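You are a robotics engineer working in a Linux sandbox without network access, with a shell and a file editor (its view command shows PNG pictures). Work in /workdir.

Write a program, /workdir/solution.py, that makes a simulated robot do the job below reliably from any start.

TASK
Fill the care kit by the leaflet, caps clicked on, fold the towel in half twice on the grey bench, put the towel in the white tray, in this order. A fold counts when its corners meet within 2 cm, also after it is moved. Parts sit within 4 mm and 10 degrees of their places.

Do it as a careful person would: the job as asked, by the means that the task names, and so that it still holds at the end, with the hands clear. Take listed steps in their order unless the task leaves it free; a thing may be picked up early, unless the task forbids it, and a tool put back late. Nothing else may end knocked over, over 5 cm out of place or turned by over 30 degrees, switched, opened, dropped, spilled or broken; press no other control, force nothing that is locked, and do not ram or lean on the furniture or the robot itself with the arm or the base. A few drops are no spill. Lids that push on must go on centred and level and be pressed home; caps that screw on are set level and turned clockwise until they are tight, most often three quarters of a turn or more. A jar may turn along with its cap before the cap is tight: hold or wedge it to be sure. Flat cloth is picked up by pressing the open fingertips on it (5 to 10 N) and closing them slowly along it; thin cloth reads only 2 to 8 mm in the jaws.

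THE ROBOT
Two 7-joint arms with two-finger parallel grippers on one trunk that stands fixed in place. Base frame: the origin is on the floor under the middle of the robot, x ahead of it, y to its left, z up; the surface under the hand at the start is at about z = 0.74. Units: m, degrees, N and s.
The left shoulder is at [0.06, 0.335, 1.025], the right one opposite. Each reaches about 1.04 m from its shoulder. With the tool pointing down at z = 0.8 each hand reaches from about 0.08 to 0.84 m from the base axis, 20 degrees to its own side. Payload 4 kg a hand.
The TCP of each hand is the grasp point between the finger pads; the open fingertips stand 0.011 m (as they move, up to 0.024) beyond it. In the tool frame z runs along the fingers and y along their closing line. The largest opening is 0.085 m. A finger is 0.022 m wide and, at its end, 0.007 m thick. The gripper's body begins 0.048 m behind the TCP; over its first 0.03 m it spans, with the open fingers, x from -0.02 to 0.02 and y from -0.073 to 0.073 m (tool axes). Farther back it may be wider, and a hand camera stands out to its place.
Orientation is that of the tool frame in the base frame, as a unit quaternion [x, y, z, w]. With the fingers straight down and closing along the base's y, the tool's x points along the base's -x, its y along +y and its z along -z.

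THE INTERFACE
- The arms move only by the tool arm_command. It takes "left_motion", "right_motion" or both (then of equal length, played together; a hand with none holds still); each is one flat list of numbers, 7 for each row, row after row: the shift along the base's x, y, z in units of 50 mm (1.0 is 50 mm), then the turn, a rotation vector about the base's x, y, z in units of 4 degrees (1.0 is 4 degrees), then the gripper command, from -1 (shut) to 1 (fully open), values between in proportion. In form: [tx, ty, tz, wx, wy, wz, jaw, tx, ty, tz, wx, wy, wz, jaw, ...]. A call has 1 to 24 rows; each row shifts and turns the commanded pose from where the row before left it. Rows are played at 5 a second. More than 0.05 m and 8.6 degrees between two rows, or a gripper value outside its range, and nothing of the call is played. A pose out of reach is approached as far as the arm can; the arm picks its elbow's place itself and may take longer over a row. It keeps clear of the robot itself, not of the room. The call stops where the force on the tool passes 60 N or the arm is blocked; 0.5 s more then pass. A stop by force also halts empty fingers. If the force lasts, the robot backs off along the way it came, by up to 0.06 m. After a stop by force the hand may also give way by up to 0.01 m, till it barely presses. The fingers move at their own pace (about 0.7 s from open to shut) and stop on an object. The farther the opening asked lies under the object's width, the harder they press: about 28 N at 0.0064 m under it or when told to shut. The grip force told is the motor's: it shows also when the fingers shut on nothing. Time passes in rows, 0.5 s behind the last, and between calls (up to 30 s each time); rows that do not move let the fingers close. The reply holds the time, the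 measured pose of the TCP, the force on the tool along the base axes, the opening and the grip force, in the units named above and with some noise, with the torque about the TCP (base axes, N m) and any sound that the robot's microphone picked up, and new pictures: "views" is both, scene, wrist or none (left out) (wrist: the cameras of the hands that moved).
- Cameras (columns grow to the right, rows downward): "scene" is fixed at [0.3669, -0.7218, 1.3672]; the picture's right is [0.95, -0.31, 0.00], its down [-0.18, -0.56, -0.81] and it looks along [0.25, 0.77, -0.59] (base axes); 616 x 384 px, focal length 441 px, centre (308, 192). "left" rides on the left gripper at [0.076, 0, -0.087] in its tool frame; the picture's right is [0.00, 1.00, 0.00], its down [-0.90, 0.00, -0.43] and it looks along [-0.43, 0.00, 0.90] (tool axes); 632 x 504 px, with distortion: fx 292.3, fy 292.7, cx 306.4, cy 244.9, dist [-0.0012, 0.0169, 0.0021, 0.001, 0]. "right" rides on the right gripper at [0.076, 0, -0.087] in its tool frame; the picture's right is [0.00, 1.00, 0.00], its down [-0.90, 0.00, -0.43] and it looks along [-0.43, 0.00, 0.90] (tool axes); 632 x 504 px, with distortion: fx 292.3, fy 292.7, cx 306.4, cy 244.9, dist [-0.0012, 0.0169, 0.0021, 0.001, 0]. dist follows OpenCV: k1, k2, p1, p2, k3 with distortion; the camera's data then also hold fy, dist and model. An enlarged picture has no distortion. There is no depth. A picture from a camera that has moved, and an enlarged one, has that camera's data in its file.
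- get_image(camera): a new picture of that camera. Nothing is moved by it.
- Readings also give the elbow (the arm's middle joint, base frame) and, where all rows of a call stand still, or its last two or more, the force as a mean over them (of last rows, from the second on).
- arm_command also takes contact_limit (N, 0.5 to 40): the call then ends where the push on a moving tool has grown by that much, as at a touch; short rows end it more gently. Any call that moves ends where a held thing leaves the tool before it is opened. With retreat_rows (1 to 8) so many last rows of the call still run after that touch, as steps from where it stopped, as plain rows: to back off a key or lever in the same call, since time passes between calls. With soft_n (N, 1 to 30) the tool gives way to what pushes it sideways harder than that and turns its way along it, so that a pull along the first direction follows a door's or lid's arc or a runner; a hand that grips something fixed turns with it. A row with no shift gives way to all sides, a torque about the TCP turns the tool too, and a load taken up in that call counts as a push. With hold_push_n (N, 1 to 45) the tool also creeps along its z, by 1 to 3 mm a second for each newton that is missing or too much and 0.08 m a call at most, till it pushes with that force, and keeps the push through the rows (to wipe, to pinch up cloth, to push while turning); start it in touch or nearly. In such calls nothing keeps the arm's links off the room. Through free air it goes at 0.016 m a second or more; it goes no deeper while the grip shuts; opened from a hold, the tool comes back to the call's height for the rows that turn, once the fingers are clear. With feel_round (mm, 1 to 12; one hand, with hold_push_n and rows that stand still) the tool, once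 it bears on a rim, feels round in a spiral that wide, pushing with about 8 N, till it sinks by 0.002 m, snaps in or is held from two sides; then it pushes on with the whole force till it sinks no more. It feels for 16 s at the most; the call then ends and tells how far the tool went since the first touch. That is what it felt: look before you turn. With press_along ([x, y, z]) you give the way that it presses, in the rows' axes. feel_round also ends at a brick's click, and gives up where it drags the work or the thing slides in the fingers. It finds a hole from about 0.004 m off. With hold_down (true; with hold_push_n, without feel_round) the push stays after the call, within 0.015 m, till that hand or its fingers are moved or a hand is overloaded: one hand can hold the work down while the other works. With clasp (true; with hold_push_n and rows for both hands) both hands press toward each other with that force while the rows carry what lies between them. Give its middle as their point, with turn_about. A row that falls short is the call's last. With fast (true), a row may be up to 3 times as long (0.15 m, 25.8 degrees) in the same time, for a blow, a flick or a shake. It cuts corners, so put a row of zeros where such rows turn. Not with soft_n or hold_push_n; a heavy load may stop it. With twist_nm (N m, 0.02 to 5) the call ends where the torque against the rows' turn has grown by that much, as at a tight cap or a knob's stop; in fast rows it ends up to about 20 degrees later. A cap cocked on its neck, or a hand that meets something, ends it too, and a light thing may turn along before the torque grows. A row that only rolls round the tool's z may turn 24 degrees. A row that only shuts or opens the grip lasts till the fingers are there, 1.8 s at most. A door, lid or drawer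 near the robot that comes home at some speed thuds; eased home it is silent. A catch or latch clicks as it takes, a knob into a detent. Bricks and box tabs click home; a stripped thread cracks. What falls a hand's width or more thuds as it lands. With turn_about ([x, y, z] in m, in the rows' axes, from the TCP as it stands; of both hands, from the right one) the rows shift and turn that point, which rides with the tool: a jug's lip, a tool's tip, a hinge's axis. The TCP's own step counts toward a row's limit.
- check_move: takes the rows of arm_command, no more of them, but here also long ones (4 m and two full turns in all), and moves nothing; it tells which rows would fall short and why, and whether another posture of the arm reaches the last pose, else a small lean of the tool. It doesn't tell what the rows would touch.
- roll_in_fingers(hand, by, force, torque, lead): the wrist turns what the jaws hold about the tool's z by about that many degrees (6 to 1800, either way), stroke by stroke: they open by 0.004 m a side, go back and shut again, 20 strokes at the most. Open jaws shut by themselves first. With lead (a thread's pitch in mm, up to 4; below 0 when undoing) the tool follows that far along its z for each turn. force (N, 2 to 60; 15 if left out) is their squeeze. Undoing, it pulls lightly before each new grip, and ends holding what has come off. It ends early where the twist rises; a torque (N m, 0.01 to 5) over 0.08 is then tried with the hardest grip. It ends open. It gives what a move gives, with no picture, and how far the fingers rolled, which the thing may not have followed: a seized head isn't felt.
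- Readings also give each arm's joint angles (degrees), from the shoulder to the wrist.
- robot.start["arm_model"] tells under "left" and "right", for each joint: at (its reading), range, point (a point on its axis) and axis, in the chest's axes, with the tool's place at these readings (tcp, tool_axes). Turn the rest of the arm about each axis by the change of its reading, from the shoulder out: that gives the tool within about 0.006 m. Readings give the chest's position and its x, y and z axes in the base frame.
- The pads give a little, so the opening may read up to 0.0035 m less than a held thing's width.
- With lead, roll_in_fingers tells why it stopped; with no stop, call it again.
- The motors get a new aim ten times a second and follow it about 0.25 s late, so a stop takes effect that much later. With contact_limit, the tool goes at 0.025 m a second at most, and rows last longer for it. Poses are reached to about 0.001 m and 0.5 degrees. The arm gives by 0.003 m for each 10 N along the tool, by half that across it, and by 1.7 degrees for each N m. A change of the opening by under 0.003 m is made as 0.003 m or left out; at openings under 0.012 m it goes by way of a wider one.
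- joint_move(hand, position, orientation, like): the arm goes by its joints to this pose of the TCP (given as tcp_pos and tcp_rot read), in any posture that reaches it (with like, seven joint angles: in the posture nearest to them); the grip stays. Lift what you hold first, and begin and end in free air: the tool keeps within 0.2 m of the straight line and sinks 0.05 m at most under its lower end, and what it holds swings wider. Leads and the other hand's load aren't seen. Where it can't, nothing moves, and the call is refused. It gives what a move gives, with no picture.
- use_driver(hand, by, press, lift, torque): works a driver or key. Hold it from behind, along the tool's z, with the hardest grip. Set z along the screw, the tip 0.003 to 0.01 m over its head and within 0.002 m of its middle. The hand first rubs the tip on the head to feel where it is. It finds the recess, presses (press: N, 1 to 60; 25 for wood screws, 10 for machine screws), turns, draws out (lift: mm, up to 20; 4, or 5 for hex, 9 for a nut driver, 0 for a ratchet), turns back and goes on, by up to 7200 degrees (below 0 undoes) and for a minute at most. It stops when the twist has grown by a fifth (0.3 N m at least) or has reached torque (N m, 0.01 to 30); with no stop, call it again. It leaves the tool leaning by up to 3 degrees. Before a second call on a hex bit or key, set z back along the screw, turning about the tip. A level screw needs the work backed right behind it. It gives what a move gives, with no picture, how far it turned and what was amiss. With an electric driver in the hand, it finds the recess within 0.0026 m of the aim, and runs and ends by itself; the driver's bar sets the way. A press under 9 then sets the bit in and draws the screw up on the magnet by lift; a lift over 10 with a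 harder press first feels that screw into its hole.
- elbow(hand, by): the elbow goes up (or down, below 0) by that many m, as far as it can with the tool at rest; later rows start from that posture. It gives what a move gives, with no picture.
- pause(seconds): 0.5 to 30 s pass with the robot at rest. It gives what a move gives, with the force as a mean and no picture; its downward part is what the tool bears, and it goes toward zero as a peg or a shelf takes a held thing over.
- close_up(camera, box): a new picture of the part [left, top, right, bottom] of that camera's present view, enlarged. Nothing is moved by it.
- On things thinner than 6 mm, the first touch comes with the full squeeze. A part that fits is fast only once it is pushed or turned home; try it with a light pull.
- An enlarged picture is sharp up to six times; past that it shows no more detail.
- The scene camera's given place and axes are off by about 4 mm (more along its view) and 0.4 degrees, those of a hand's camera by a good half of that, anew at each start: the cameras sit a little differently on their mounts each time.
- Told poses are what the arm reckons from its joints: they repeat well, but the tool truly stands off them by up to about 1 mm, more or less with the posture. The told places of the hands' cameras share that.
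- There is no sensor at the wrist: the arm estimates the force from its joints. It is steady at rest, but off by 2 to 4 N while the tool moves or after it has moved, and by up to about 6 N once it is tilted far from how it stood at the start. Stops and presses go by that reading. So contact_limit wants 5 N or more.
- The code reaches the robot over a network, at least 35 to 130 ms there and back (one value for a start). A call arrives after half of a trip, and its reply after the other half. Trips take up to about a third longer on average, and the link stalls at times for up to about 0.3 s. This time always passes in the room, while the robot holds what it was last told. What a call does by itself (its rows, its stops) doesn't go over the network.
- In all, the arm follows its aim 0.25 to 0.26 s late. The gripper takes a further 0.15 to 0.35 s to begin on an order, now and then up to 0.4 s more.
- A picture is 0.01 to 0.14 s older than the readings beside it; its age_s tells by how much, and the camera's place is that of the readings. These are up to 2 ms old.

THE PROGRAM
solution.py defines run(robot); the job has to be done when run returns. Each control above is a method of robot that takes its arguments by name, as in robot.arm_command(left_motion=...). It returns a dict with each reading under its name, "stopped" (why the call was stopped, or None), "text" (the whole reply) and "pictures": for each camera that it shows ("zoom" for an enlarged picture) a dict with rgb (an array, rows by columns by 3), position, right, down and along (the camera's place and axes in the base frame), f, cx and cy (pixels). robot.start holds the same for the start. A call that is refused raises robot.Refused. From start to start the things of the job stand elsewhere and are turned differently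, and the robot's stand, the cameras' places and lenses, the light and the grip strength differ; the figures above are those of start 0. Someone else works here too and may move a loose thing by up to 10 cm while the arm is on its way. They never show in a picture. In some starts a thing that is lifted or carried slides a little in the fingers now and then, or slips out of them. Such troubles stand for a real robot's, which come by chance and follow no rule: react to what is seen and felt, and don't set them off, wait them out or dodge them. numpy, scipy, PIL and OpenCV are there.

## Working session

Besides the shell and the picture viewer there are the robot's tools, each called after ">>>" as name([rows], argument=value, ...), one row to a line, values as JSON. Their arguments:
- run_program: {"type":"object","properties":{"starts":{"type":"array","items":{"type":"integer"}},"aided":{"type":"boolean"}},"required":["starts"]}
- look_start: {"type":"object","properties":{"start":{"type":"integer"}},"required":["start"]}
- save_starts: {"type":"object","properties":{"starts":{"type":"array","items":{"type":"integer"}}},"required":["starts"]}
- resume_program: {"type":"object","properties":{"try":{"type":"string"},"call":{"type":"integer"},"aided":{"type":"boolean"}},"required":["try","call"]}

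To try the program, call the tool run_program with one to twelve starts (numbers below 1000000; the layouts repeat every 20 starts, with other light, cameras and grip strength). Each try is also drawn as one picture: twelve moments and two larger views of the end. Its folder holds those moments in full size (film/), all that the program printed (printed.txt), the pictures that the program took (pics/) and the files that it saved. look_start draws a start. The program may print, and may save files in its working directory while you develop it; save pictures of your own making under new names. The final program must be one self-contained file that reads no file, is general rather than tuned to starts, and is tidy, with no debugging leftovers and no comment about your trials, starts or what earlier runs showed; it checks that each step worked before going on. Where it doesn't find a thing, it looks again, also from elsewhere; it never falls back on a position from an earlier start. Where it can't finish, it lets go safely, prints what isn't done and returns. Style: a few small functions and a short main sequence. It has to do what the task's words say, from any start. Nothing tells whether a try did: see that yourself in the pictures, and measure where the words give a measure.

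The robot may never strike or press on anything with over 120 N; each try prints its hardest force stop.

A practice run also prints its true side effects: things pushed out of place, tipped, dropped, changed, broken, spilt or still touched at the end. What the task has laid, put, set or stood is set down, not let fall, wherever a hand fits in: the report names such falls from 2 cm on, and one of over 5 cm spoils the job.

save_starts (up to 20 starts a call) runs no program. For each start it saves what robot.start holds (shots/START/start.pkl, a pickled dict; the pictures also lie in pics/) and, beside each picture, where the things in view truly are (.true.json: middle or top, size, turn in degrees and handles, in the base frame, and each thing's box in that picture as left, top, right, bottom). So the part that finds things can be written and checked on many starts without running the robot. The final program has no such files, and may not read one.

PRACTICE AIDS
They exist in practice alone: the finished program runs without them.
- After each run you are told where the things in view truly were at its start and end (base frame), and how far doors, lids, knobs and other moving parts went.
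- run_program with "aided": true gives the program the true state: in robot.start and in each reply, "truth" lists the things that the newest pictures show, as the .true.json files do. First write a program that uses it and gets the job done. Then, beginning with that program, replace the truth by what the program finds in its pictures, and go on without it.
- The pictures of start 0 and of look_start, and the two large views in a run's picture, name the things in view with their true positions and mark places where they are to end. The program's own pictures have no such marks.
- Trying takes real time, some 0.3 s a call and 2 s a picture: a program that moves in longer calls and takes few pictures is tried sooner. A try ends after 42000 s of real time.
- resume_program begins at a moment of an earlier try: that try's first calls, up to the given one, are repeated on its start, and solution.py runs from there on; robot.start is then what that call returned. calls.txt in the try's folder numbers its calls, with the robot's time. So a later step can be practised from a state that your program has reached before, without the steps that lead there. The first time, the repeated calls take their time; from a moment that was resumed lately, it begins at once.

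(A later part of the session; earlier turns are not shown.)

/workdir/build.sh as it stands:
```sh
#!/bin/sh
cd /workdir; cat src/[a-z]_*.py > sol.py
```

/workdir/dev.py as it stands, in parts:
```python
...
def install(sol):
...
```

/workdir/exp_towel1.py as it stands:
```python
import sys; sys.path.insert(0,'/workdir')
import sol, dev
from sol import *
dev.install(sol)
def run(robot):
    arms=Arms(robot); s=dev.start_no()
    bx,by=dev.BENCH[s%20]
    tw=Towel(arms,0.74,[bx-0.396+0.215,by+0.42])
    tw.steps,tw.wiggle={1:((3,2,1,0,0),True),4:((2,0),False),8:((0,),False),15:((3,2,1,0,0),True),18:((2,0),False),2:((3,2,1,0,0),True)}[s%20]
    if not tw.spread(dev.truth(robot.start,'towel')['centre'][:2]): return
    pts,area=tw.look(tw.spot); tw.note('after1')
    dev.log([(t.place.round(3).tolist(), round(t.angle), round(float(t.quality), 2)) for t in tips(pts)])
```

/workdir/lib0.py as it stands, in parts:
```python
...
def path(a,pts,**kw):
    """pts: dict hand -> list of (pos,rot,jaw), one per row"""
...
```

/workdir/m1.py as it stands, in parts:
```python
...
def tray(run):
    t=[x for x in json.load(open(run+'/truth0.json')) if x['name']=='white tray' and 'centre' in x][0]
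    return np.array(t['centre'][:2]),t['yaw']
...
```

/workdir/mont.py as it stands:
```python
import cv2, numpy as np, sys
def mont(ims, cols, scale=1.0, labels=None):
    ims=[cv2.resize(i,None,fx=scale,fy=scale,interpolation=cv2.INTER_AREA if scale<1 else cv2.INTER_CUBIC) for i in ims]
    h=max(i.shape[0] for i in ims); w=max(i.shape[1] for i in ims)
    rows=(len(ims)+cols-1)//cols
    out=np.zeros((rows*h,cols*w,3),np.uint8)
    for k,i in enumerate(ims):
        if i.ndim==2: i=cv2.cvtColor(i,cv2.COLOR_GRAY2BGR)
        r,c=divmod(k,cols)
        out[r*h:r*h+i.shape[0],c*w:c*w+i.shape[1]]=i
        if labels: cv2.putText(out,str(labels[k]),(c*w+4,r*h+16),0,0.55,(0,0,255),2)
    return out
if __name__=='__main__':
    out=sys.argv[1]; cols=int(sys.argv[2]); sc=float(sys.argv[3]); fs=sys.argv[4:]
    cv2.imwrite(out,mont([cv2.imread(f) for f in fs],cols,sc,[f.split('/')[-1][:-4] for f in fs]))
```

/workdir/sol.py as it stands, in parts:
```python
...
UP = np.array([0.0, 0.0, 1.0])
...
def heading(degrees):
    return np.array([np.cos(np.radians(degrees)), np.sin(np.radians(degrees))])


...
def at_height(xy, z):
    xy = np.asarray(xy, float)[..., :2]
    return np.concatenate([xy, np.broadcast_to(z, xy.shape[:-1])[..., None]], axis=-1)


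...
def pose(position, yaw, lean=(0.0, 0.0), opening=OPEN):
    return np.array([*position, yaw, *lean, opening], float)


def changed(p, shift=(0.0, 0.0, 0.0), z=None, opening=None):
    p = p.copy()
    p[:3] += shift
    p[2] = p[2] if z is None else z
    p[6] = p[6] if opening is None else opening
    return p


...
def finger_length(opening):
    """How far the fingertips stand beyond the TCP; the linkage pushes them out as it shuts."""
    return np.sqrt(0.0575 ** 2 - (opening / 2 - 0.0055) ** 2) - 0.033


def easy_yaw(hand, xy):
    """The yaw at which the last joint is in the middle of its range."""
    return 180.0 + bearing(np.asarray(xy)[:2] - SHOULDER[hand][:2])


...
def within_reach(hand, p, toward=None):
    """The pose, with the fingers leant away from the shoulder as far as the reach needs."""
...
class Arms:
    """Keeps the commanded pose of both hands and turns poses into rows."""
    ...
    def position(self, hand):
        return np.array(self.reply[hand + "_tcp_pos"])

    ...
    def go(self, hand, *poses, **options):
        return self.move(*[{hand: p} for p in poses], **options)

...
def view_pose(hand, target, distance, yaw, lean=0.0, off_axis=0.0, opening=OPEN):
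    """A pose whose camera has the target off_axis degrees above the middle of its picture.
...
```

View /workdir/viz/a.png

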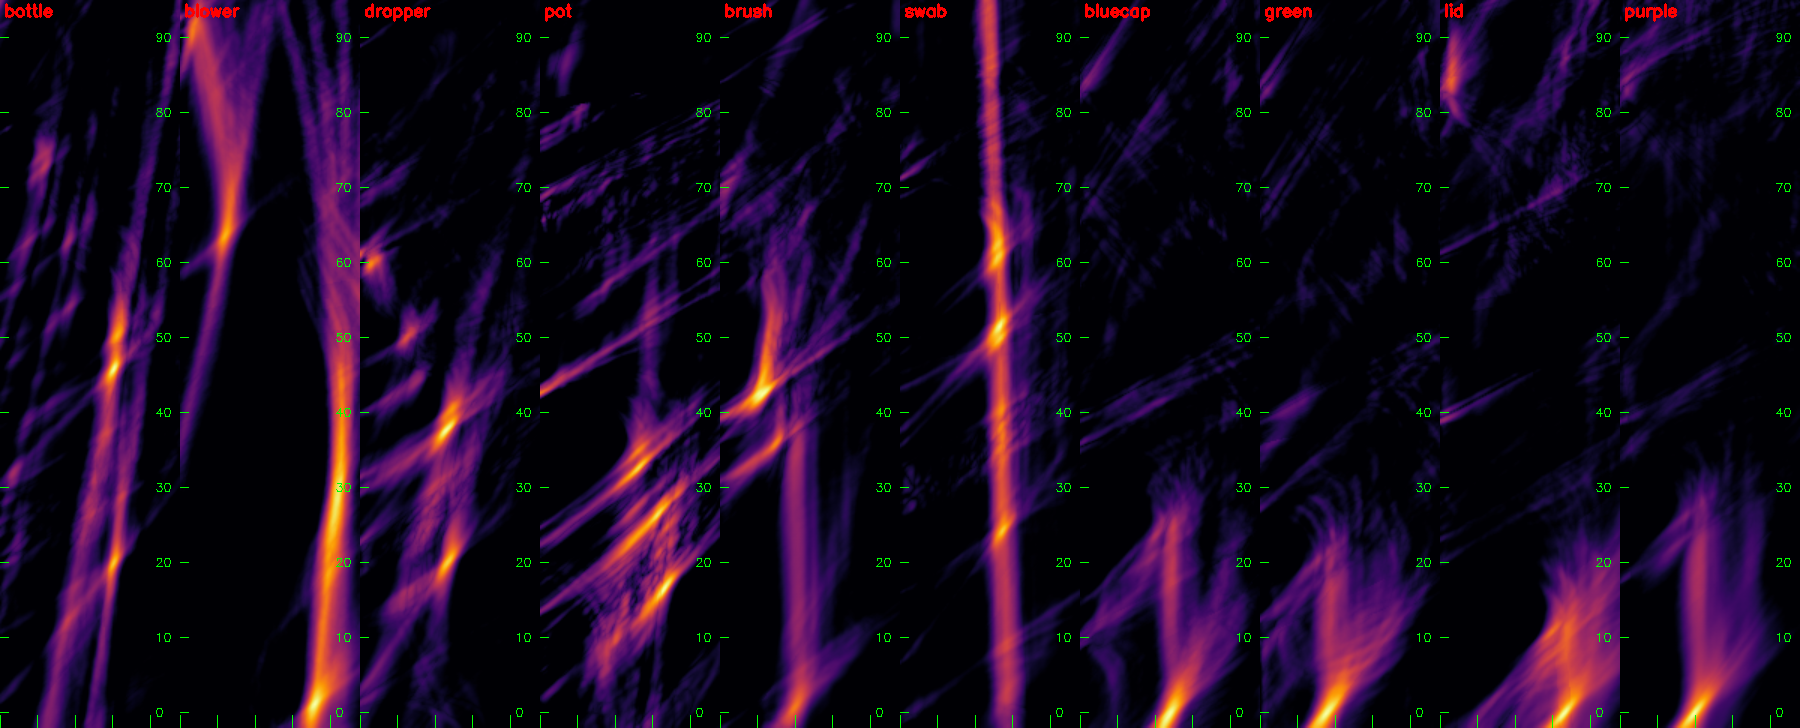

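```bash
cd /workdir
cat > src/b_kit.py <<'EOF'


# ---------------------------------------------------------------- the kit

BENCH_Z = 0.74
FLOOR_Z = BENCH_Z + 0.004
RIM_Z = BENCH_Z + 0.022
TRAY_HALF = np.array([0.100, 0.155])
FOAM_EDGE = 0.0422
WALL = 0.0025
CLEAR_Z = FLOOR_Z + 0.108


class Part:
    """A round part. Its shape is a list of rings (height, radius, colour up to the next ring), in mm.
    It goes into the foam hole at hole, in the tray's frame, or onto the part named by onto."""

    def __init__(self, name, shape, grip, hole=None, onto=None, seat=0.0):
        self.name, self.onto = name, onto
        self.rings = np.array([ring[:2] for ring in shape]) / 1000
        self.colours = [ring[2] for ring in shape]
        self.height = self.rings[-1, 0]
        self.grip, self.seat = grip / 1000, seat / 1000
        self.width = 2 * self.radius(self.grip)
        self.hole = None if hole is None else np.array(hole) / 1000

    def radius(self, above):
        """The largest radius from a height upward."""
        z, r = self.rings.T
        return max(np.interp(above, z, r), r[z >= above].max(initial=0.0)) if above < self.height else 0.0


def cap_shape(radius, height, colour):
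    return [(0, radius, colour), (height - 1.3, radius, colour), (height, radius - 1.3, colour)]


PARTS = [
    Part("dropper", [(0, 11.5, "white"), (20, 11.5, "green"), (38, 11.5, "white"), (40, 11.5, "white"), (44, 6.5, "white"),
                     (50, 6.3, "white"), (53, 3.2, "white"), (60, 1.7, "white")], 22, hole=(64, 123.8)),
    Part("blower", [(0, 17.5, "black"), (20, 17.5, "black"), (30, 20.7, "black"), (40, 21, "black"), (50, 18.5, "black"),
                    (58, 12.5, "black"), (63, 6, "red"), (92, 2, "red")], 30, hole=(0, 123.7)),
    Part("mist bottle", [(0, 15, "white"), (20, 15, "blue"), (46, 15, "white"), (50, 15, "white"), (55, 9.3, "white"),
                         (63, 9, "white"), (64, 6, "white"), (74, 5.6, "white")], 27, hole=(-64, 124.2)),
    Part("swab tube", [(0, 13, "yellow"), (24, 13, "yellow"), (52, 13, "white"), (62, 13, "white")], 32, hole=(64, 70.3)),
    Part("brush", [(0, 10, "purple"), (34, 10, "purple"), (36, 7.7, "white"), (42.5, 7.5, "white"), (43, 5.7, "brown"),
                   (51, 6.4, "brown"), (58, 4.2, "brown")], 21, hole=(0, 68.3)),
    Part("grease pot", [(0, 16, "white"), (16, 16, "orange"), (25, 16, "white"), (27, 16, "white"), (28, 13.5, "white"),
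                        (34, 13.3, "cream")], 19, hole=(-64, 70.4)),
    Part("purple cap", cap_shape(10, 26, "purple"), 8, onto="brush", seat=36),
    Part("orange lid", cap_shape(16.5, 11, "orange"), 2.5, onto="grease pot", seat=28),
    Part("green cap", cap_shape(9, 20, "green"), 5, onto="dropper", seat=44),
    Part("blue cap", cap_shape(12, 24, "blue"), 7, onto="mist bottle", seat=55),
]
PART = {part.name: part for part in PARTS}


def from_tray(tray, xy):
    """Base-frame places of points in the frame of a tray at (x, y, yaw); the foam is toward its +y."""
    xy = np.asarray(xy, float)
    return tray[:2] + xy[..., :1] * heading(tray[2]) + xy[..., 1:2] * heading(tray[2] + 90)


def to_tray(tray, xy):
    return (np.asarray(xy)[..., :2] - tray[:2]) @ np.array([heading(tray[2]), heading(tray[2] + 90)]).T


def hand_clearance(tip, yaw, opening, posts):
    """The least distance from the upright hand, with its fingertips at tip, to posts (place, top, radius)."""
    half = opening / 2
    boxes = np.array([(0.0, 0.0, 0.011, half + 0.008), (0.022, 0.0, 0.014, half + 0.018), (0.036, 0.0, 0.02, half + 0.031),
                      (0.06, 0.0, 0.02, 0.068), (0.075, 0.0, 0.04, 0.068), (0.08, 0.06, 0.05, 0.045)])
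    d = (posts[:, :2] - tip[:2]) @ np.array([-heading(yaw), heading(yaw + 90)]).T
    gaps = []
    for rise, ahead, *size in boxes:
        beside = np.linalg.norm(np.maximum(np.abs(d - [ahead, 0.0]) - size, 0.0), axis=1) - posts[:, 3]
        gaps.append(np.maximum(beside, tip[2] + rise - posts[:, 2]).min())
    return min(gaps)


class Kit:
    def __init__(self, arms):
        self.arms, self.hand = arms, "right"
        self.tray = None
        self.foot = {}

    def posts(self, without):
        """The tray's walls and the other parts as upright posts."""
        posts = [(*foot[:2], foot[2] + z, PART[name].radius(z - 0.004))
                 for name, foot in self.foot.items() if name not in without
                 for z in np.arange(PART[name].height, 0.0, -0.004)]
        wall = [(x, y) for x in np.linspace(-1, 1, 41) for y in (-1, 1, FOAM_EDGE / TRAY_HALF[1])]
        wall += [(x, y) for x in (-1, 1) for y in np.linspace(-1, 1, 61)]
        return np.array(posts + [(*xy, RIM_Z - 0.003, 0.0) for xy in from_tray(self.tray, wall * (TRAY_HALF - WALL))])

    def choose_yaw(self, part, source, target):
        posts = self.posts((part.name, part.onto))
        easy = easy_yaw(self.hand, source)
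        yaws = easy + np.arange(-120, 121, 4.0)
        gaps = np.array([min(hand_clearance(foot + part.grip * UP, yaw, part.width + 0.014, posts) for foot in (source, target))
                         for yaw in yaws])
        worth = np.minimum(gaps, 0.012) - 1e-5 * np.abs(yaws - self.arms.pose[self.hand][3])
        print(part.name, "yaw", yaws[worth.argmax()].round(), "gap", gaps[worth.argmax()].round(4))
        return yaws[worth.argmax()]

    def grip_pose(self, part, foot, yaw, opening):
        return pose(foot + (part.grip + finger_length(part.width)) * UP, yaw, opening=opening)

    def place_of(self, part):
        if part.onto:
            return self.foot[part.onto] + part.seat * UP
        return at_height(from_tray(self.tray, part.hole), FLOOR_Z)
EOF
./build.sh; cat > solution.py <<'EOF'
import sys; sys.path.insert(0,'/workdir')
import sol, dev, json, re
from sol import *
dev.install(sol)
NAMES={'dropper':'anti-fog dropper','blower':'black dust blower','mist bottle':'lens mist bottle','swab tube':'yellow swab tube','brush':'purple lens brush','grease pot':'seal grease pot','purple cap':'purple brush cap','orange lid':'orange grease lid','green cap':'green dropper cap','blue cap':'blue mist cap'}
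def run(robot):
    arms=Arms(robot); kit=Kit(arms); H='right'; TR={}
    def upd(r):
        for t in r.get('truth') or []:
            if 'centre' not in t: continue
            old=TR.get(t['name'])
            if old and np.linalg.norm(np.subtract(old['centre'],t['centre']))>0.0025 and t['name']!=upd.held: dev.log('  MOVED',t['name'],old['centre'],t['centre'],t.get('yaw'),t.get('tilt'),'t',r['t'],'tcp',r['right_tcp_pos'])
            TR[t['name']]=t
        t=TR['white tray']; kit.tray=np.array([*t['centre'][:2],t['yaw']])
        for n,m in NAMES.items():
            if m in TR: kit.foot[n]=np.array([*TR[m]['centre'][:2],TR[m]['foot_top_z'][0]])
    upd.held=None
    def look(tag):
        r=robot.get_image(camera=H); upd(r)
        dev.LOG.flush(); json.dump(dict(tag=tag,truth=r.get('truth'),tcp=r['right_tcp_pos'],rot=r['right_tcp_rot'],w=r['right_gripper_width']),open('meta.jsonl','a')); open('meta.jsonl','a').write('\n')
    def note(tag):
        r=arms.reply; snd=[l for l in r['text'].split('\n') if re.search('sound|click|thud|heard|snap',l)]
        dev.log(f"   {tag:8s} t{r['t']:.1f} {r['right_tcp_pos']} F{r['right_force']} w{r['right_gripper_width']*1000:.1f} g{r['right_grip_force']} {str(r['stopped'])[:50]}",snd or '')
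    upd(robot.start)
    c=at_height(kit.tray[:2],0.76)
    arms.go(H,view_pose(H,c,0.3,easy_yaw(H,c)+(90 if arms.pose[H][3]>180 else -90),9,16.5),step=0.05,rest=1); look('survey')
    for part in PARTS:
        upd.held=None
        yaw=kit.choose_yaw(part,kit.foot[part.name],kit.place_of(part))
        wide=part.width+0.014
        for k in range(3):
            foot=kit.foot[part.name].copy()
            hover=within_reach(H,pose(at_height(foot,CLEAR_Z+0.025),yaw,opening=wide))
            arms.go(H,hover,step=0.05,rest=1); look('hover '+part.name)
            if np.linalg.norm(foot-kit.foot[part.name])<0.004: break
        g=kit.grip_pose(part,kit.foot[part.name],yaw,wide)
        arms.go(H,changed(g,0.04*UP),g,step=0.025); look('down '+part.name)
        upd.held=NAMES[part.name]
        arms.go(H,changed(g,opening=part.width-0.007)); note('shut')
        g=arms.pose[H]
        arms.go(H,changed(g,0.03*UP),within_reach(H,changed(g,(CLEAR_Z-FLOOR_Z)*UP)),step=0.03)
        t=kit.grip_pose(part,kit.place_of(part),yaw,g[6])
        arms.go(H,within_reach(H,changed(t,z=g[2]+CLEAR_Z-FLOOR_Z)),step=0.04,rest=1); look('carry '+part.name); note('over')
        dev.log('      held',(kit.foot[part.name]+(part.grip+finger_length(part.width))*UP-arms.position(H)).round(4),TR[NAMES[part.name]]['tilt'])
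        t=kit.grip_pose(part,kit.place_of(part),yaw,g[6])
        gap=0.024 if not part.onto else PART[part.onto].height-part.seat+0.004
        arms.go(H,changed(t,gap*UP),step=0.025,rest=1); look('near '+part.name); note('near')
        arms.go(H,changed(t,-(0.002 if not part.onto else 0.012)*UP),step=0.004,contact_limit=7); note('touch')
        if part.onto:
            look('touch '+part.name); dev.log('      foot',kit.foot[part.name],kit.foot[part.onto])
            for k in range(2):
                arms.go(H,changed(arms.pose[H],-0.012*UP),step=0.002,contact_limit=18); note('push')
                look('push '+part.name); dev.log('      foot',kit.foot[part.name])
                if 'click' in arms.reply['text']: break
        arms.go(H,changed(arms.pose[H],opening=wide)); note('open')
        arms.go(H,changed(arms.pose[H],0.03*UP),within_reach(H,changed(arms.pose[H],z=CLEAR_Z+0.025)),step=0.03); look('after '+part.name)
        dev.log('      rests',(to_tray(kit.tray,kit.foot[part.name])*1000).round(1),kit.foot[part.name][2],TR[NAMES[part.name]]['tilt'])
EOF
```

```text
(no output)
```

>>> run_program(starts=[0,7,8,13], aided=true)

```text
start 0: the program crashed; ended at 3 s after 2 calls; force stops 0; side effects: none; picture: runs/012_start0/film.png
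truly, at the start (base frame, m): white tray middle [0.571, -0.221, 0.751], turned 165.0 degrees; lens mist bottle middle [0.512, -0.21, 0.781], turned 165.0 degrees; black dust blower middle [0.622, -0.237, 0.79], turned 165.0 degrees; anti-fog dropper middle [0.643, -0.18, 0.774], turned 165.0 degrees; seal grease pot middle [0.585, -0.165, 0.761], turned 165.0 degrees; purple lens brush middle [0.527, -0.15, 0.773], turned 165.0 degrees; yellow swab tube middle [0.563, -0.223, 0.775], turned 165.0 degrees; blue mist cap middle [0.664, -0.128, 0.756], turned 165.0 degrees; green dropper cap middle [0.534, -0.094, 0.754], turned 165.0 degrees; orange grease lid middle [0.618, -0.116, 0.749], turned 165.0 degrees; purple brush cap middle [0.573, -0.104, 0.757], turned 165.0 degrees; towel middle [0.605, 0.154, 0.766], its own corners [[0.695, 0.095, 0.742], [0.683, 0.203, 0.741], [0.529, 0.182, 0.741], [0.552, 0.093, 0.741]], 29% lying open; grey bench top [0.748, -0.236, 0.74], turned 90.0 degrees; white tray top [0.585, -0.168, 0.744], turned 165.0 degrees; care kit leaflet middle [0.873, -0.117, 0.873], turned -89.0 degrees
truly, at the end (base frame, m): white tray middle [0.571, -0.221, 0.751], turned 165.0 degrees; lens mist bottle middle [0.512, -0.21, 0.781], turned 165.0 degrees; black dust blower middle [0.622, -0.237, 0.79], turned 165.0 degrees; anti-fog dropper middle [0.643, -0.18, 0.774], turned 165.0 degrees; seal grease pot middle [0.585, -0.165, 0.761], turned 165.0 degrees; purple lens brush middle [0.527, -0.15, 0.773], turned 165.0 degrees; yellow swab tube middle [0.563, -0.223, 0.775], turned 165.0 degrees; blue mist cap middle [0.664, -0.128, 0.756], turned 165.0 degrees; green dropper cap middle [0.534, -0.094, 0.754], turned 165.0 degrees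; orange grease lid middle [0.618, -0.116, 0.749], turned 165.0 degrees; purple brush cap middle [0.573, -0.104, 0.757], turned 165.0 degrees; towel middle [0.605, 0.154, 0.766], its own corners [[0.695, 0.095, 0.742], [0.683, 0.203, 0.741], [0.529, 0.182, 0.741], [0.552, 0.093, 0.741]], 29% lying open; grey bench top [0.748, -0.236, 0.74], turned 90.0 degrees; white tray top [0.585, -0.168, 0.744], turned 165.0 degrees; care kit leaflet middle [0.873, -0.117, 0.873], turned -89.0 degrees
Traceback (most recent call last):
  File "solution.py", line 26, in run
    arms.go(H,view_pose(H,c,0.3,easy_yaw(H,c)+(90 if arms.pose[H][3]>180 else -90),9,16.5),step=0.05,rest=1); look('survey')
                                                                                                              ~~~~^^^^^^^^^^
  File "solution.py", line 20, in look
    dev.LOG.flush(); json.dump(dict(tag=tag,truth=r.get('truth'),tcp=r['right_tcp_pos'],rot=r['right_tcp_rot'],w=r['right_gripper_width']),open('meta.jsonl','a')); open('meta.jsonl','a').write('\n')
                                                                     ~^^^^^^^^^^^^^^^^^
KeyError: 'right_tcp_pos'

start 7: the program crashed; ended at 3 s after 2 calls; force stops 0; side effects: none; picture: runs/012_start7/film.png
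truly, at the start (base frame, m): white tray middle [0.628, -0.425, 0.751], turned 75.0 degrees; lens mist bottle middle [0.639, -0.366, 0.781], turned 75.0 degrees; black dust blower middle [0.613, -0.477, 0.79], turned 75.0 degrees; anti-fog dropper middle [0.669, -0.497, 0.774], turned 75.0 degrees; seal grease pot middle [0.684, -0.439, 0.761], turned 75.0 degrees; purple lens brush middle [0.699, -0.381, 0.773], turned 75.0 degrees; yellow swab tube middle [0.626, -0.417, 0.775], turned 75.0 degrees; blue mist cap middle [0.722, -0.517, 0.756], turned 75.0 degrees; green dropper cap middle [0.756, -0.388, 0.754], turned 75.0 degrees; orange grease lid middle [0.734, -0.472, 0.749], turned 75.0 degrees; purple brush cap middle [0.746, -0.426, 0.757], turned 75.0 degrees; towel middle [0.546, 0.017, 0.77], its own corners [[0.637, -0.041, 0.745], [0.622, 0.064, 0.741], [0.468, 0.04, 0.742], [0.494, -0.046, 0.741]], 28% lying open; grey bench top [0.798, -0.386, 0.74], turned 90.0 degrees; white tray top [0.681, -0.439, 0.744], turned 75.0 degrees
truly, at the end (base frame, m): white tray middle [0.628, -0.425, 0.751], turned 75.0 degrees; lens mist bottle middle [0.639, -0.366, 0.781], turned 75.0 degrees; black dust blower middle [0.613, -0.477, 0.79], turned 75.0 degrees; anti-fog dropper middle [0.669, -0.497, 0.774], turned 75.0 degrees; seal grease pot middle [0.684, -0.439, 0.761], turned 75.0 degrees; purple lens brush middle [0.699, -0.381, 0.773], turned 75.0 degrees; yellow swab tube middle [0.626, -0.417, 0.775], turned 75.0 degrees; blue mist cap middle [0.722, -0.517, 0.756], turned 75.0 degrees; green dropper cap middle [0.756, -0.388, 0.754], turned 75.0 degrees; orange grease lid middle [0.734, -0.472, 0.749], turned 75.0 degrees; purple brush cap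 middle [0.746, -0.426, 0.757], turned 75.0 degrees; towel middle [0.546, 0.017, 0.77], its own corners [[0.637, -0.041, 0.745], [0.622, 0.064, 0.741], [0.468, 0.04, 0.742], [0.494, -0.046, 0.741]], 28% lying open; grey bench top [0.798, -0.386, 0.74], turned 90.0 degrees; white tray top [0.681, -0.439, 0.744], turned 75.0 degrees; care kit leaflet middle [0.918, -0.25, 0.873], turned -90.0 degrees
Traceback (most recent call last):
  File "solution.py", line 26, in run
    arms.go(H,view_pose(H,c,0.3,easy_yaw(H,c)+(90 if arms.pose[H][3]>180 else -90),9,16.5),step=0.05,rest=1); look('survey')
                                                                                                              ~~~~^^^^^^^^^^
  File "solution.py", line 20, in look
    dev.LOG.flush(); json.dump(dict(tag=tag,truth=r.get('truth'),tcp=r['right_tcp_pos'],rot=r['right_tcp_rot'],w=r['right_gripper_width']),open('meta.jsonl','a')); open('meta.jsonl','a').write('\n')
                                                                     ~^^^^^^^^^^^^^^^^^
KeyError: 'right_tcp_pos'

start 8: the program crashed; ended at 3 s after 2 calls; force stops 0; side effects: none; picture: runs/012_start8/film.png
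truly, at the start (base frame, m): white tray middle [0.346, -0.428, 0.751], turned -10.0 degrees; lens mist bottle middle [0.406, -0.434, 0.781], turned -10.0 degrees; black dust blower middle [0.293, -0.417, 0.79], turned -10.0 degrees; anti-fog dropper middle [0.277, -0.475, 0.774], turned -10.0 degrees; seal grease pot middle [0.336, -0.485, 0.761], turned -10.0 degrees; purple lens brush middle [0.395, -0.495, 0.773], turned -10.0 degrees; yellow swab tube middle [0.353, -0.425, 0.775], turned -10.0 degrees; blue mist cap middle [0.261, -0.529, 0.756], turned -10.0 degrees; green dropper cap middle [0.393, -0.552, 0.754], turned -10.0 degrees; orange grease lid middle [0.308, -0.537, 0.749], turned -10.0 degrees; purple brush cap middle [0.354, -0.545, 0.757], turned -10.0 degrees; towel middle [0.402, 0.022, 0.769], its own corners [[0.505, -0.005, 0.744], [0.477, 0.084, 0.741], [0.321, 0.021, 0.742], [0.375, -0.054, 0.741]], 29% lying open; grey bench top [0.598, -0.336, 0.74], turned 90.0 degrees; white tray top [0.336, -0.482, 0.744], turned -10.0 degrees; care kit leaflet middle [0.722, -0.206, 0.873], turned -85.0 degrees
truly, at the end (base frame, m): white tray middle [0.346, -0.428, 0.751], turned -10.0 degrees; lens mist bottle middle [0.406, -0.434, 0.781], turned -10.0 degrees; black dust blower middle [0.293, -0.417, 0.79], turned -10.0 degrees; anti-fog dropper middle [0.277, -0.475, 0.774], turned -10.0 degrees; seal grease pot middle [0.336, -0.485, 0.761], turned -10.0 degrees; purple lens brush middle [0.395, -0.495, 0.773], turned -10.0 degrees; yellow swab tube middle [0.353, -0.425, 0.775], turned -10.0 degrees; blue mist cap middle [0.261, -0.529, 0.756], turned -10.0 degrees; green dropper cap middle [0.393, -0.552, 0.754], turned -10.0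 degrees; orange grease lid middle [0.308, -0.537, 0.749], turned -10.0 degrees; purple brush cap middle [0.354, -0.545, 0.757], turned -10.0 degrees; towel middle [0.402, 0.022, 0.769], its own corners [[0.505, -0.005, 0.744], [0.477, 0.084, 0.741], [0.321, 0.021, 0.742], [0.375, -0.054, 0.741]], 29% lying open; grey bench top [0.598, -0.336, 0.74], turned 90.0 degrees; white tray top [0.336, -0.482, 0.744], turned -10.0 degrees; care kit leaflet middle [0.722, -0.206, 0.873], turned -85.0 degrees
Traceback (most recent call last):
  File "solution.py", line 26, in run
    arms.go(H,view_pose(H,c,0.3,easy_yaw(H,c)+(90 if arms.pose[H][3]>180 else -90),9,16.5),step=0.05,rest=1); look('survey')
                                                                                                              ~~~~^^^^^^^^^^
  File "solution.py", line 20, in look
    dev.LOG.flush(); json.dump(dict(tag=tag,truth=r.get('truth'),tcp=r['right_tcp_pos'],rot=r['right_tcp_rot'],w=r['right_gripper_width']),open('meta.jsonl','a')); open('meta.jsonl','a').write('\n')
                                                                     ~^^^^^^^^^^^^^^^^^
KeyError: 'right_tcp_pos'

start 13: the program crashed; ended at 3 s after 2 calls; force stops 0; side effects: none; picture: runs/012_start13/film.png
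truly, at the start (base frame, m): white tray middle [0.503, -0.4, 0.751], turned -90.0 degrees; lens mist bottle middle [0.507, -0.46, 0.781], turned -90.0 degrees; black dust blower middle [0.505, -0.346, 0.79], turned -90.0 degrees; anti-fog dropper middle [0.445, -0.34, 0.774], turned -90.0 degrees; seal grease pot middle [0.445, -0.4, 0.761], turned -90.0 degrees; purple lens brush middle [0.445, -0.46, 0.773], turned -90.0 degrees; yellow swab tube middle [0.507, -0.407, 0.775], turned -90.0 degrees; blue mist cap middle [0.389, -0.334, 0.756], turned -90.0 degrees; green dropper cap middle [0.389, -0.468, 0.754], turned -90.0 degrees; orange grease lid middle [0.389, -0.381, 0.749], turned -90.0 degrees; purple brush cap middle [0.389, -0.428, 0.757], turned -90.0 degrees; towel middle [0.531, 0.025, 0.768], its own corners [[0.625, -0.023, 0.744], [0.596, 0.074, 0.741], [0.448, 0.035, 0.741], [0.487, -0.046, 0.741]], 29% lying open; grey bench top [0.698, -0.336, 0.74], turned 90.0 degrees; white tray top [0.448, -0.4, 0.744], turned -90.0 degrees
truly, at the end (base frame, m): white tray middle [0.503, -0.4, 0.751], turned -90.0 degrees; lens mist bottle middle [0.507, -0.46, 0.781], turned -90.0 degrees; black dust blower middle [0.505, -0.346, 0.79], turned -90.0 degrees; anti-fog dropper middle [0.445, -0.34, 0.774], turned -90.0 degrees; seal grease pot middle [0.445, -0.4, 0.761], turned -90.0 degrees; purple lens brush middle [0.445, -0.46, 0.773], turned -90.0 degrees; yellow swab tube middle [0.507, -0.407, 0.775], turned -90.0 degrees; blue mist cap middle [0.389, -0.334, 0.756], turned -90.0 degrees; green dropper cap middle [0.389, -0.468, 0.754], turned -90.0 degrees; orange grease lid middle [0.389, -0.381, 0.749], turned -90.0 degrees; purple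 brush cap middle [0.389, -0.428, 0.757], turned -90.0 degrees; towel middle [0.531, 0.025, 0.768], its own corners [[0.625, -0.023, 0.744], [0.596, 0.074, 0.741], [0.448, 0.035, 0.741], [0.487, -0.046, 0.741]], 29% lying open; grey bench top [0.698, -0.336, 0.74], turned 90.0 degrees; white tray top [0.448, -0.4, 0.744], turned -90.0 degrees; care kit leaflet middle [0.825, -0.217, 0.873], turned -85.0 degrees
Traceback (most recent call last):
  File "solution.py", line 26, in run
    arms.go(H,view_pose(H,c,0.3,easy_yaw(H,c)+(90 if arms.pose[H][3]>180 else -90),9,16.5),step=0.05,rest=1); look('survey')
                                                                                                              ~~~~^^^^^^^^^^
  File "solution.py", line 20, in look
    dev.LOG.flush(); json.dump(dict(tag=tag,truth=r.get('truth'),tcp=r['right_tcp_pos'],rot=r['right_tcp_rot'],w=r['right_gripper_width']),open('meta.jsonl','a')); open('meta.jsonl','a').write('\n')
                                                                     ~^^^^^^^^^^^^^^^^^
KeyError: 'right_tcp_pos'
```

```bash
cd /workdir && cat > fake.py <<'EOF'
"""Kinematic stand-in for smoke tests: python3 fake.py START"""
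import sys,os,pickle,json,runpy,numpy as np,copy
from scipy.spatial.transform import Rotation as R
class Fake:
    class Refused(Exception): pass
    def __init__(s,n):
        s.start=pickle.load(open(f'/workdir/shots/{n}/start.pkl','rb'))
        s.start['truth']=[t for c in('scene','left','right') for t in json.load(open(f'/workdir/shots/{n}/pics/000_{c}.true.json'))['things']]
        s.r={k:v for k,v in s.start.items() if k!='arm_model'}; s.r['stopped']=None; s.n=0
    def arm_command(s,**k):
        r=dict(s.r); s.n+=1
        for h in('left','right'):
            if h+'_motion' not in k: continue
            rows=np.array(k[h+'_motion']).reshape(-1,7); assert 1<=len(rows)<=24
            lim=3 if k.get('fast') else 1
            p=np.array(r[h+'_tcp_pos']); q=R.from_quat(r[h+'_tcp_rot'])
            for w in rows:
                assert np.linalg.norm(w[:3])<=lim*1.0001 and np.linalg.norm(w[3:6])*4<=lim*8.6 and abs(w[6])<=1,w
                p=p+w[:3]*.05; q=R.from_rotvec(w[3:6]*4,degrees=True)*q
            r[h+'_tcp_pos']=p.round(4).tolist(); r[h+'_tcp_rot']=q.as_quat().tolist(); r[h+'_gripper_width']=max((w[6]+1)/2*.085,.003)
        r['t']+=len(rows)*.2+.5; s.r=r; return r
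    def pause(s,seconds): return s.r
    def elbow(s,**k): return s.r
    def get_image(s,camera): return {'pictures':{camera:s.start['pictures'][camera]},'truth':s.start['truth'],'text':''}
    def close_up(s,camera,box): return {'pictures':{'zoom':s.start['pictures'][camera]},'truth':s.start['truth'],'text':''}
if __name__=='__main__':
    n=int(sys.argv[1]); os.makedirs(f'/tmp/fake_start{n}',exist_ok=True); os.chdir(f'/tmp/fake_start{n}')
    f=Fake(n); runpy.run_path('/workdir/solution.py')['run'](f); print('calls',f.n,'t',f.r['t'])
EOF
python3 - <<'EOF'
s=open('/workdir/solution.py').read()
s=s.replace("r=robot.get_image(camera=H); upd(r)","r=dict(arms.reply,**robot.get_image(camera=H)); upd(r)")
open('/workdir/solution.py','w').write(s)
EOF
for s in 0 7 8 13; do python3 fake.py $s | grep -E "yaw|calls|Error" | tr '\n' ';'; echo; done
```

```text
dropper yaw 283.0 gap 0.007;blower yaw 206.0 gap 0.014;mist bottle yaw 199.0 gap 0.0087;swab tube yaw 201.0 gap 0.0111;brush yaw 262.0 gap 0.0106;grease pot yaw 290.0 gap 0.004;purple cap yaw 308.0 gap 0.0099;orange lid yaw 297.0 gap 0.0058;green cap yaw 311.0 gap 0.0067;blue cap yaw 203.0 gap 0.0069;calls 99 t 135.29999999999993;
dropper yaw 129.0 gap 0.007;blower yaw 118.0 gap 0.0142;mist bottle yaw 113.0 gap 0.0089;swab tube yaw 112.0 gap 0.0121;brush yaw 172.0 gap 0.0105;grease pot yaw 199.0 gap 0.004;purple cap yaw 220.0 gap 0.01;orange lid yaw 209.0 gap 0.006;green cap yaw 220.0 gap 0.0058;blue cap yaw 113.0 gap 0.0074;calls 99 t 134.89999999999995;
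dropper yaw 71.0 gap 0.007;blower yaw 205.0 gap 0.0132;mist bottle yaw 208.0 gap 0.0096;swab tube yaw 207.0 gap 0.0122;brush yaw 258.0 gap 0.0114;grease pot yaw 227.0 gap 0.004;purple cap yaw 204.0 gap 0.0098;orange lid yaw 125.0 gap 0.0065;green cap yaw 135.0 gap 0.0069;blue cap yaw 208.0 gap 0.0063;calls 99 t 137.09999999999997;
dropper yaw 143.0 gap 0.007;blower yaw 131.0 gap 0.0146;mist bottle yaw 124.0 gap 0.009;swab tube yaw 127.0 gap 0.012;brush yaw 178.0 gap 0.0115;grease pot yaw 146.0 gap 0.004;purple cap yaw 128.0 gap 0.0097;orange lid yaw 224.0 gap 0.0063;green cap yaw 234.0 gap 0.0065;blue cap yaw 128.0 gap 0.0065;calls 99 t 137.09999999999994;
```

```bash
cd /workdir && python3 - <<'EOF'
s=open('src/b_kit.py').read()
s=s.replace("gaps.append(np.maximum(beside, tip[2] + rise - posts[:, 2]).min())","gaps.append(beside[posts[:, 2] > tip[2] + rise - 0.003].min(initial=1.0))")
open('src/b_kit.py','w').write(s)
EOF
./build.sh; for s in 0 8; do python3 fake.py $s | grep -E "yaw|calls|Error" | tr '\n' ';'; echo; done
```

```text
dropper yaw 283.0 gap 0.0139;blower yaw 298.0 gap 0.013;mist bottle yaw 315.0 gap 0.0125;swab tube yaw 201.0 gap 0.0125;brush yaw 218.0 gap 0.0137;grease pot yaw 294.0 gap 0.0108;purple cap yaw 316.0 gap 0.0119;orange lid yaw 301.0 gap 0.0082;green cap yaw 311.0 gap 0.0067;blue cap yaw 203.0 gap 0.0069;calls 99 t 136.49999999999997;
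dropper yaw 71.0 gap 0.0166;blower yaw 41.0 gap 0.0133;mist bottle yaw 140.0 gap 0.0134;swab tube yaw 207.0 gap 0.0136;brush yaw 222.0 gap 0.014;grease pot yaw 119.0 gap 0.0109;purple cap yaw 156.0 gap 0.0118;orange lid yaw 129.0 gap 0.0078;green cap yaw 135.0 gap 0.007;blue cap yaw 208.0 gap 0.0063;calls 99 t 137.29999999999995;
```

>>> run_program(starts=[0,7,8,13], aided=true)

```text
start 0: the program ran to its end; ended at 167 s after 162 calls; force stops 0; side effects: none; picture: runs/013_start0/film.png
truly, at the start (base frame, m): white tray middle [0.571, -0.221, 0.751], turned 165.0 degrees; lens mist bottle middle [0.512, -0.21, 0.781], turned 165.0 degrees; black dust blower middle [0.622, -0.237, 0.79], turned 165.0 degrees; anti-fog dropper middle [0.643, -0.18, 0.774], turned 165.0 degrees; seal grease pot middle [0.585, -0.165, 0.761], turned 165.0 degrees; purple lens brush middle [0.527, -0.15, 0.773], turned 165.0 degrees; yellow swab tube middle [0.563, -0.223, 0.775], turned 165.0 degrees; blue mist cap middle [0.664, -0.128, 0.756], turned 165.0 degrees; green dropper cap middle [0.534, -0.094, 0.754], turned 165.0 degrees; orange grease lid middle [0.618, -0.116, 0.749], turned 165.0 degrees; purple brush cap middle [0.573, -0.104, 0.757], turned 165.0 degrees; towel middle [0.605, 0.154, 0.766], its own corners [[0.695, 0.095, 0.742], [0.683, 0.203, 0.741], [0.529, 0.182, 0.741], [0.552, 0.093, 0.741]], 29% lying open; grey bench top [0.748, -0.236, 0.74], turned 90.0 degrees; white tray top [0.585, -0.168, 0.744], turned 165.0 degrees; care kit leaflet middle [0.873, -0.117, 0.873], turned -89.0 degrees
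truly, at the end (base frame, m): white tray middle [0.571, -0.221, 0.751], turned 165.0 degrees; lens mist bottle middle [0.6, -0.358, 0.783], turned 166.0 degrees; black dust blower middle [0.539, -0.341, 0.792], turned 165.0 degrees; anti-fog dropper middle [0.478, -0.326, 0.776], turned 165.0 degrees; seal grease pot middle [0.616, -0.305, 0.763], turned 163.0 degrees; purple lens brush middle [0.555, -0.286, 0.775], turned 165.0 degrees; yellow swab tube middle [0.492, -0.273, 0.777], turned 165.0 degrees; blue mist cap middle [0.6, -0.358, 0.812], turned 165.0 degrees; green dropper cap middle [0.478, -0.326, 0.8], turned 165.0 degrees; orange grease lid middle [0.616, -0.305, 0.78], turned 165.0 degrees; purple brush cap middle [0.555, -0.286, 0.795], turned 165.0 degrees; towel middle [0.605, 0.154, 0.766], its own corners [[0.695, 0.095, 0.742], [0.683, 0.203, 0.741], [0.529, 0.182, 0.741], [0.552, 0.093, 0.741]], 29% lying open; grey bench top [0.748, -0.236, 0.74], turned 90.0 degrees; white tray top [0.585, -0.168, 0.744], turned 165.0 degrees; care kit leaflet middle [0.873, -0.117, 0.873], turned -89.0 degrees

start 7: the program ran to its end; ended at 174 s after 162 calls; force stops 0; side effects: none; picture: runs/013_start7/film.png
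truly, at the start (base frame, m): white tray middle [0.628, -0.425, 0.751], turned 75.0 degrees; lens mist bottle middle [0.639, -0.366, 0.781], turned 75.0 degrees; black dust blower middle [0.613, -0.477, 0.79], turned 75.0 degrees; anti-fog dropper middle [0.669, -0.497, 0.774], turned 75.0 degrees; seal grease pot middle [0.684, -0.439, 0.761], turned 75.0 degrees; purple lens brush middle [0.699, -0.381, 0.773], turned 75.0 degrees; yellow swab tube middle [0.626, -0.417, 0.775], turned 75.0 degrees; blue mist cap middle [0.722, -0.517, 0.756], turned 75.0 degrees; green dropper cap middle [0.756, -0.388, 0.754], turned 75.0 degrees; orange grease lid middle [0.734, -0.472, 0.749], turned 75.0 degrees; purple brush cap middle [0.746, -0.426, 0.757], turned 75.0 degrees; towel middle [0.546, 0.017, 0.77], its own corners [[0.637, -0.041, 0.745], [0.622, 0.064, 0.741], [0.468, 0.04, 0.742], [0.494, -0.046, 0.741]], 28% lying open; grey bench top [0.798, -0.386, 0.74], turned 90.0 degrees; white tray top [0.681, -0.439, 0.744], turned 75.0 degrees
truly, at the end (base frame, m): white tray middle [0.628, -0.425, 0.751], turned 75.0 degrees; lens mist bottle middle [0.491, -0.456, 0.783], turned 74.0 degrees; black dust blower middle [0.508, -0.392, 0.792], turned 76.0 degrees; anti-fog dropper middle [0.524, -0.332, 0.776], turned 76.0 degrees; seal grease pot middle [0.544, -0.468, 0.763], turned 75.0 degrees; purple lens brush middle [0.563, -0.408, 0.775], turned 75.0 degrees; yellow swab tube middle [0.577, -0.345, 0.777], turned 76.0 degrees; blue mist cap middle [0.491, -0.456, 0.813], turned 75.0 degrees; green dropper cap middle [0.524, -0.332, 0.801], turned 75.0 degrees; orange grease lid middle [0.544, -0.468, 0.78], turned 76.0 degrees; purple brush cap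 middle [0.563, -0.408, 0.795], turned 75.0 degrees; towel middle [0.546, 0.017, 0.77], its own corners [[0.637, -0.041, 0.745], [0.622, 0.064, 0.741], [0.468, 0.04, 0.742], [0.494, -0.046, 0.741]], 28% lying open; grey bench top [0.798, -0.386, 0.74], turned 90.0 degrees; white tray top [0.682, -0.439, 0.744], turned 75.0 degrees

start 8: the program ran to its end; ended at 181 s after 162 calls; force stops 0; side effects: none; picture: runs/013_start8/film.png
truly, at the start (base frame, m): white tray middle [0.346, -0.428, 0.751], turned -10.0 degrees; lens mist bottle middle [0.406, -0.434, 0.781], turned -10.0 degrees; black dust blower middle [0.293, -0.417, 0.79], turned -10.0 degrees; anti-fog dropper middle [0.277, -0.475, 0.774], turned -10.0 degrees; seal grease pot middle [0.336, -0.485, 0.761], turned -10.0 degrees; purple lens brush middle [0.395, -0.495, 0.773], turned -10.0 degrees; yellow swab tube middle [0.353, -0.425, 0.775], turned -10.0 degrees; blue mist cap middle [0.261, -0.529, 0.756], turned -10.0 degrees; green dropper cap middle [0.393, -0.552, 0.754], turned -10.0 degrees; orange grease lid middle [0.308, -0.537, 0.749], turned -10.0 degrees; purple brush cap middle [0.354, -0.545, 0.757], turned -10.0 degrees; towel middle [0.402, 0.022, 0.769], its own corners [[0.505, -0.005, 0.744], [0.477, 0.084, 0.741], [0.321, 0.021, 0.742], [0.375, -0.054, 0.741]], 29% lying open; grey bench top [0.598, -0.336, 0.74], turned 90.0 degrees; white tray top [0.336, -0.482, 0.744], turned -10.0 degrees; care kit leaflet middle [0.722, -0.206, 0.873], turned -85.0 degrees
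truly, at the end (base frame, m): white tray middle [0.346, -0.428, 0.751], turned -10.0 degrees; lens mist bottle middle [0.305, -0.294, 0.783], turned -11.0 degrees; black dust blower middle [0.368, -0.306, 0.792], turned -10.0 degrees; anti-fog dropper middle [0.432, -0.316, 0.776], turned -10.0 degrees; seal grease pot middle [0.296, -0.347, 0.763], turned -14.0 degrees; purple lens brush middle [0.359, -0.36, 0.775], turned -11.0 degrees; yellow swab tube middle [0.422, -0.37, 0.777], turned -10.0 degrees; blue mist cap middle [0.305, -0.293, 0.813], turned -11.0 degrees; green dropper cap middle [0.431, -0.316, 0.801], turned -20.0 degrees; orange grease lid middle [0.295, -0.346, 0.781], turned -14.0 degrees; purple brush cap middle [0.359, -0.36, 0.795], turned -10.0 degrees; towel middle [0.402, 0.022, 0.769], its own corners [[0.505, -0.005, 0.744], [0.477, 0.084, 0.741], [0.321, 0.021, 0.742], [0.375, -0.054, 0.741]], 29% lying open; grey bench top [0.598, -0.336, 0.74], turned 90.0 degrees; white tray top [0.337, -0.482, 0.744], turned -10.0 degrees; care kit leaflet middle [0.722, -0.206, 0.873], turned -85.0 degrees

start 13: the program ran to its end; ended at 168 s after 162 calls; force stops 0; side effects: none; picture: runs/013_start13/film.png
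truly, at the start (base frame, m): white tray middle [0.503, -0.4, 0.751], turned -90.0 degrees; lens mist bottle middle [0.507, -0.46, 0.781], turned -90.0 degrees; black dust blower middle [0.505, -0.346, 0.79], turned -90.0 degrees; anti-fog dropper middle [0.445, -0.34, 0.774], turned -90.0 degrees; seal grease pot middle [0.445, -0.4, 0.761], turned -90.0 degrees; purple lens brush middle [0.445, -0.46, 0.773], turned -90.0 degrees; yellow swab tube middle [0.507, -0.407, 0.775], turned -90.0 degrees; blue mist cap middle [0.389, -0.334, 0.756], turned -90.0 degrees; green dropper cap middle [0.389, -0.468, 0.754], turned -90.0 degrees; orange grease lid middle [0.389, -0.381, 0.749], turned -90.0 degrees; purple brush cap middle [0.389, -0.428, 0.757], turned -90.0 degrees; towel middle [0.531, 0.025, 0.768], its own corners [[0.625, -0.023, 0.744], [0.596, 0.074, 0.741], [0.448, 0.035, 0.741], [0.487, -0.046, 0.741]], 29% lying open; grey bench top [0.698, -0.336, 0.74], turned 90.0 degrees; white tray top [0.448, -0.4, 0.744], turned -90.0 degrees
truly, at the end (base frame, m): white tray middle [0.503, -0.4, 0.751], turned -90.0 degrees; lens mist bottle middle [0.628, -0.336, 0.783], turned -91.0 degrees; black dust blower middle [0.627, -0.401, 0.792], turned -89.0 degrees; anti-fog dropper middle [0.627, -0.463, 0.776], turned -89.0 degrees; seal grease pot middle [0.574, -0.335, 0.763], turned -91.0 degrees; purple lens brush middle [0.572, -0.401, 0.775], turned -90.0 degrees; yellow swab tube middle [0.574, -0.464, 0.777], turned -90.0 degrees; blue mist cap middle [0.628, -0.336, 0.812], turned -91.0 degrees; green dropper cap middle [0.627, -0.463, 0.8], turned -90.0 degrees; orange grease lid middle [0.574, -0.335, 0.78], turned -94.0 degrees; purple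 brush cap middle [0.573, -0.401, 0.796], turned -91.0 degrees; towel middle [0.531, 0.025, 0.768], its own corners [[0.625, -0.023, 0.744], [0.596, 0.074, 0.741], [0.448, 0.035, 0.741], [0.487, -0.046, 0.741]], 29% lying open; grey bench top [0.698, -0.336, 0.74], turned 90.0 degrees; white tray top [0.448, -0.4, 0.744], turned -90.0 degrees; care kit leaflet middle [0.825, -0.217, 0.873], turned -85.0 degrees
```

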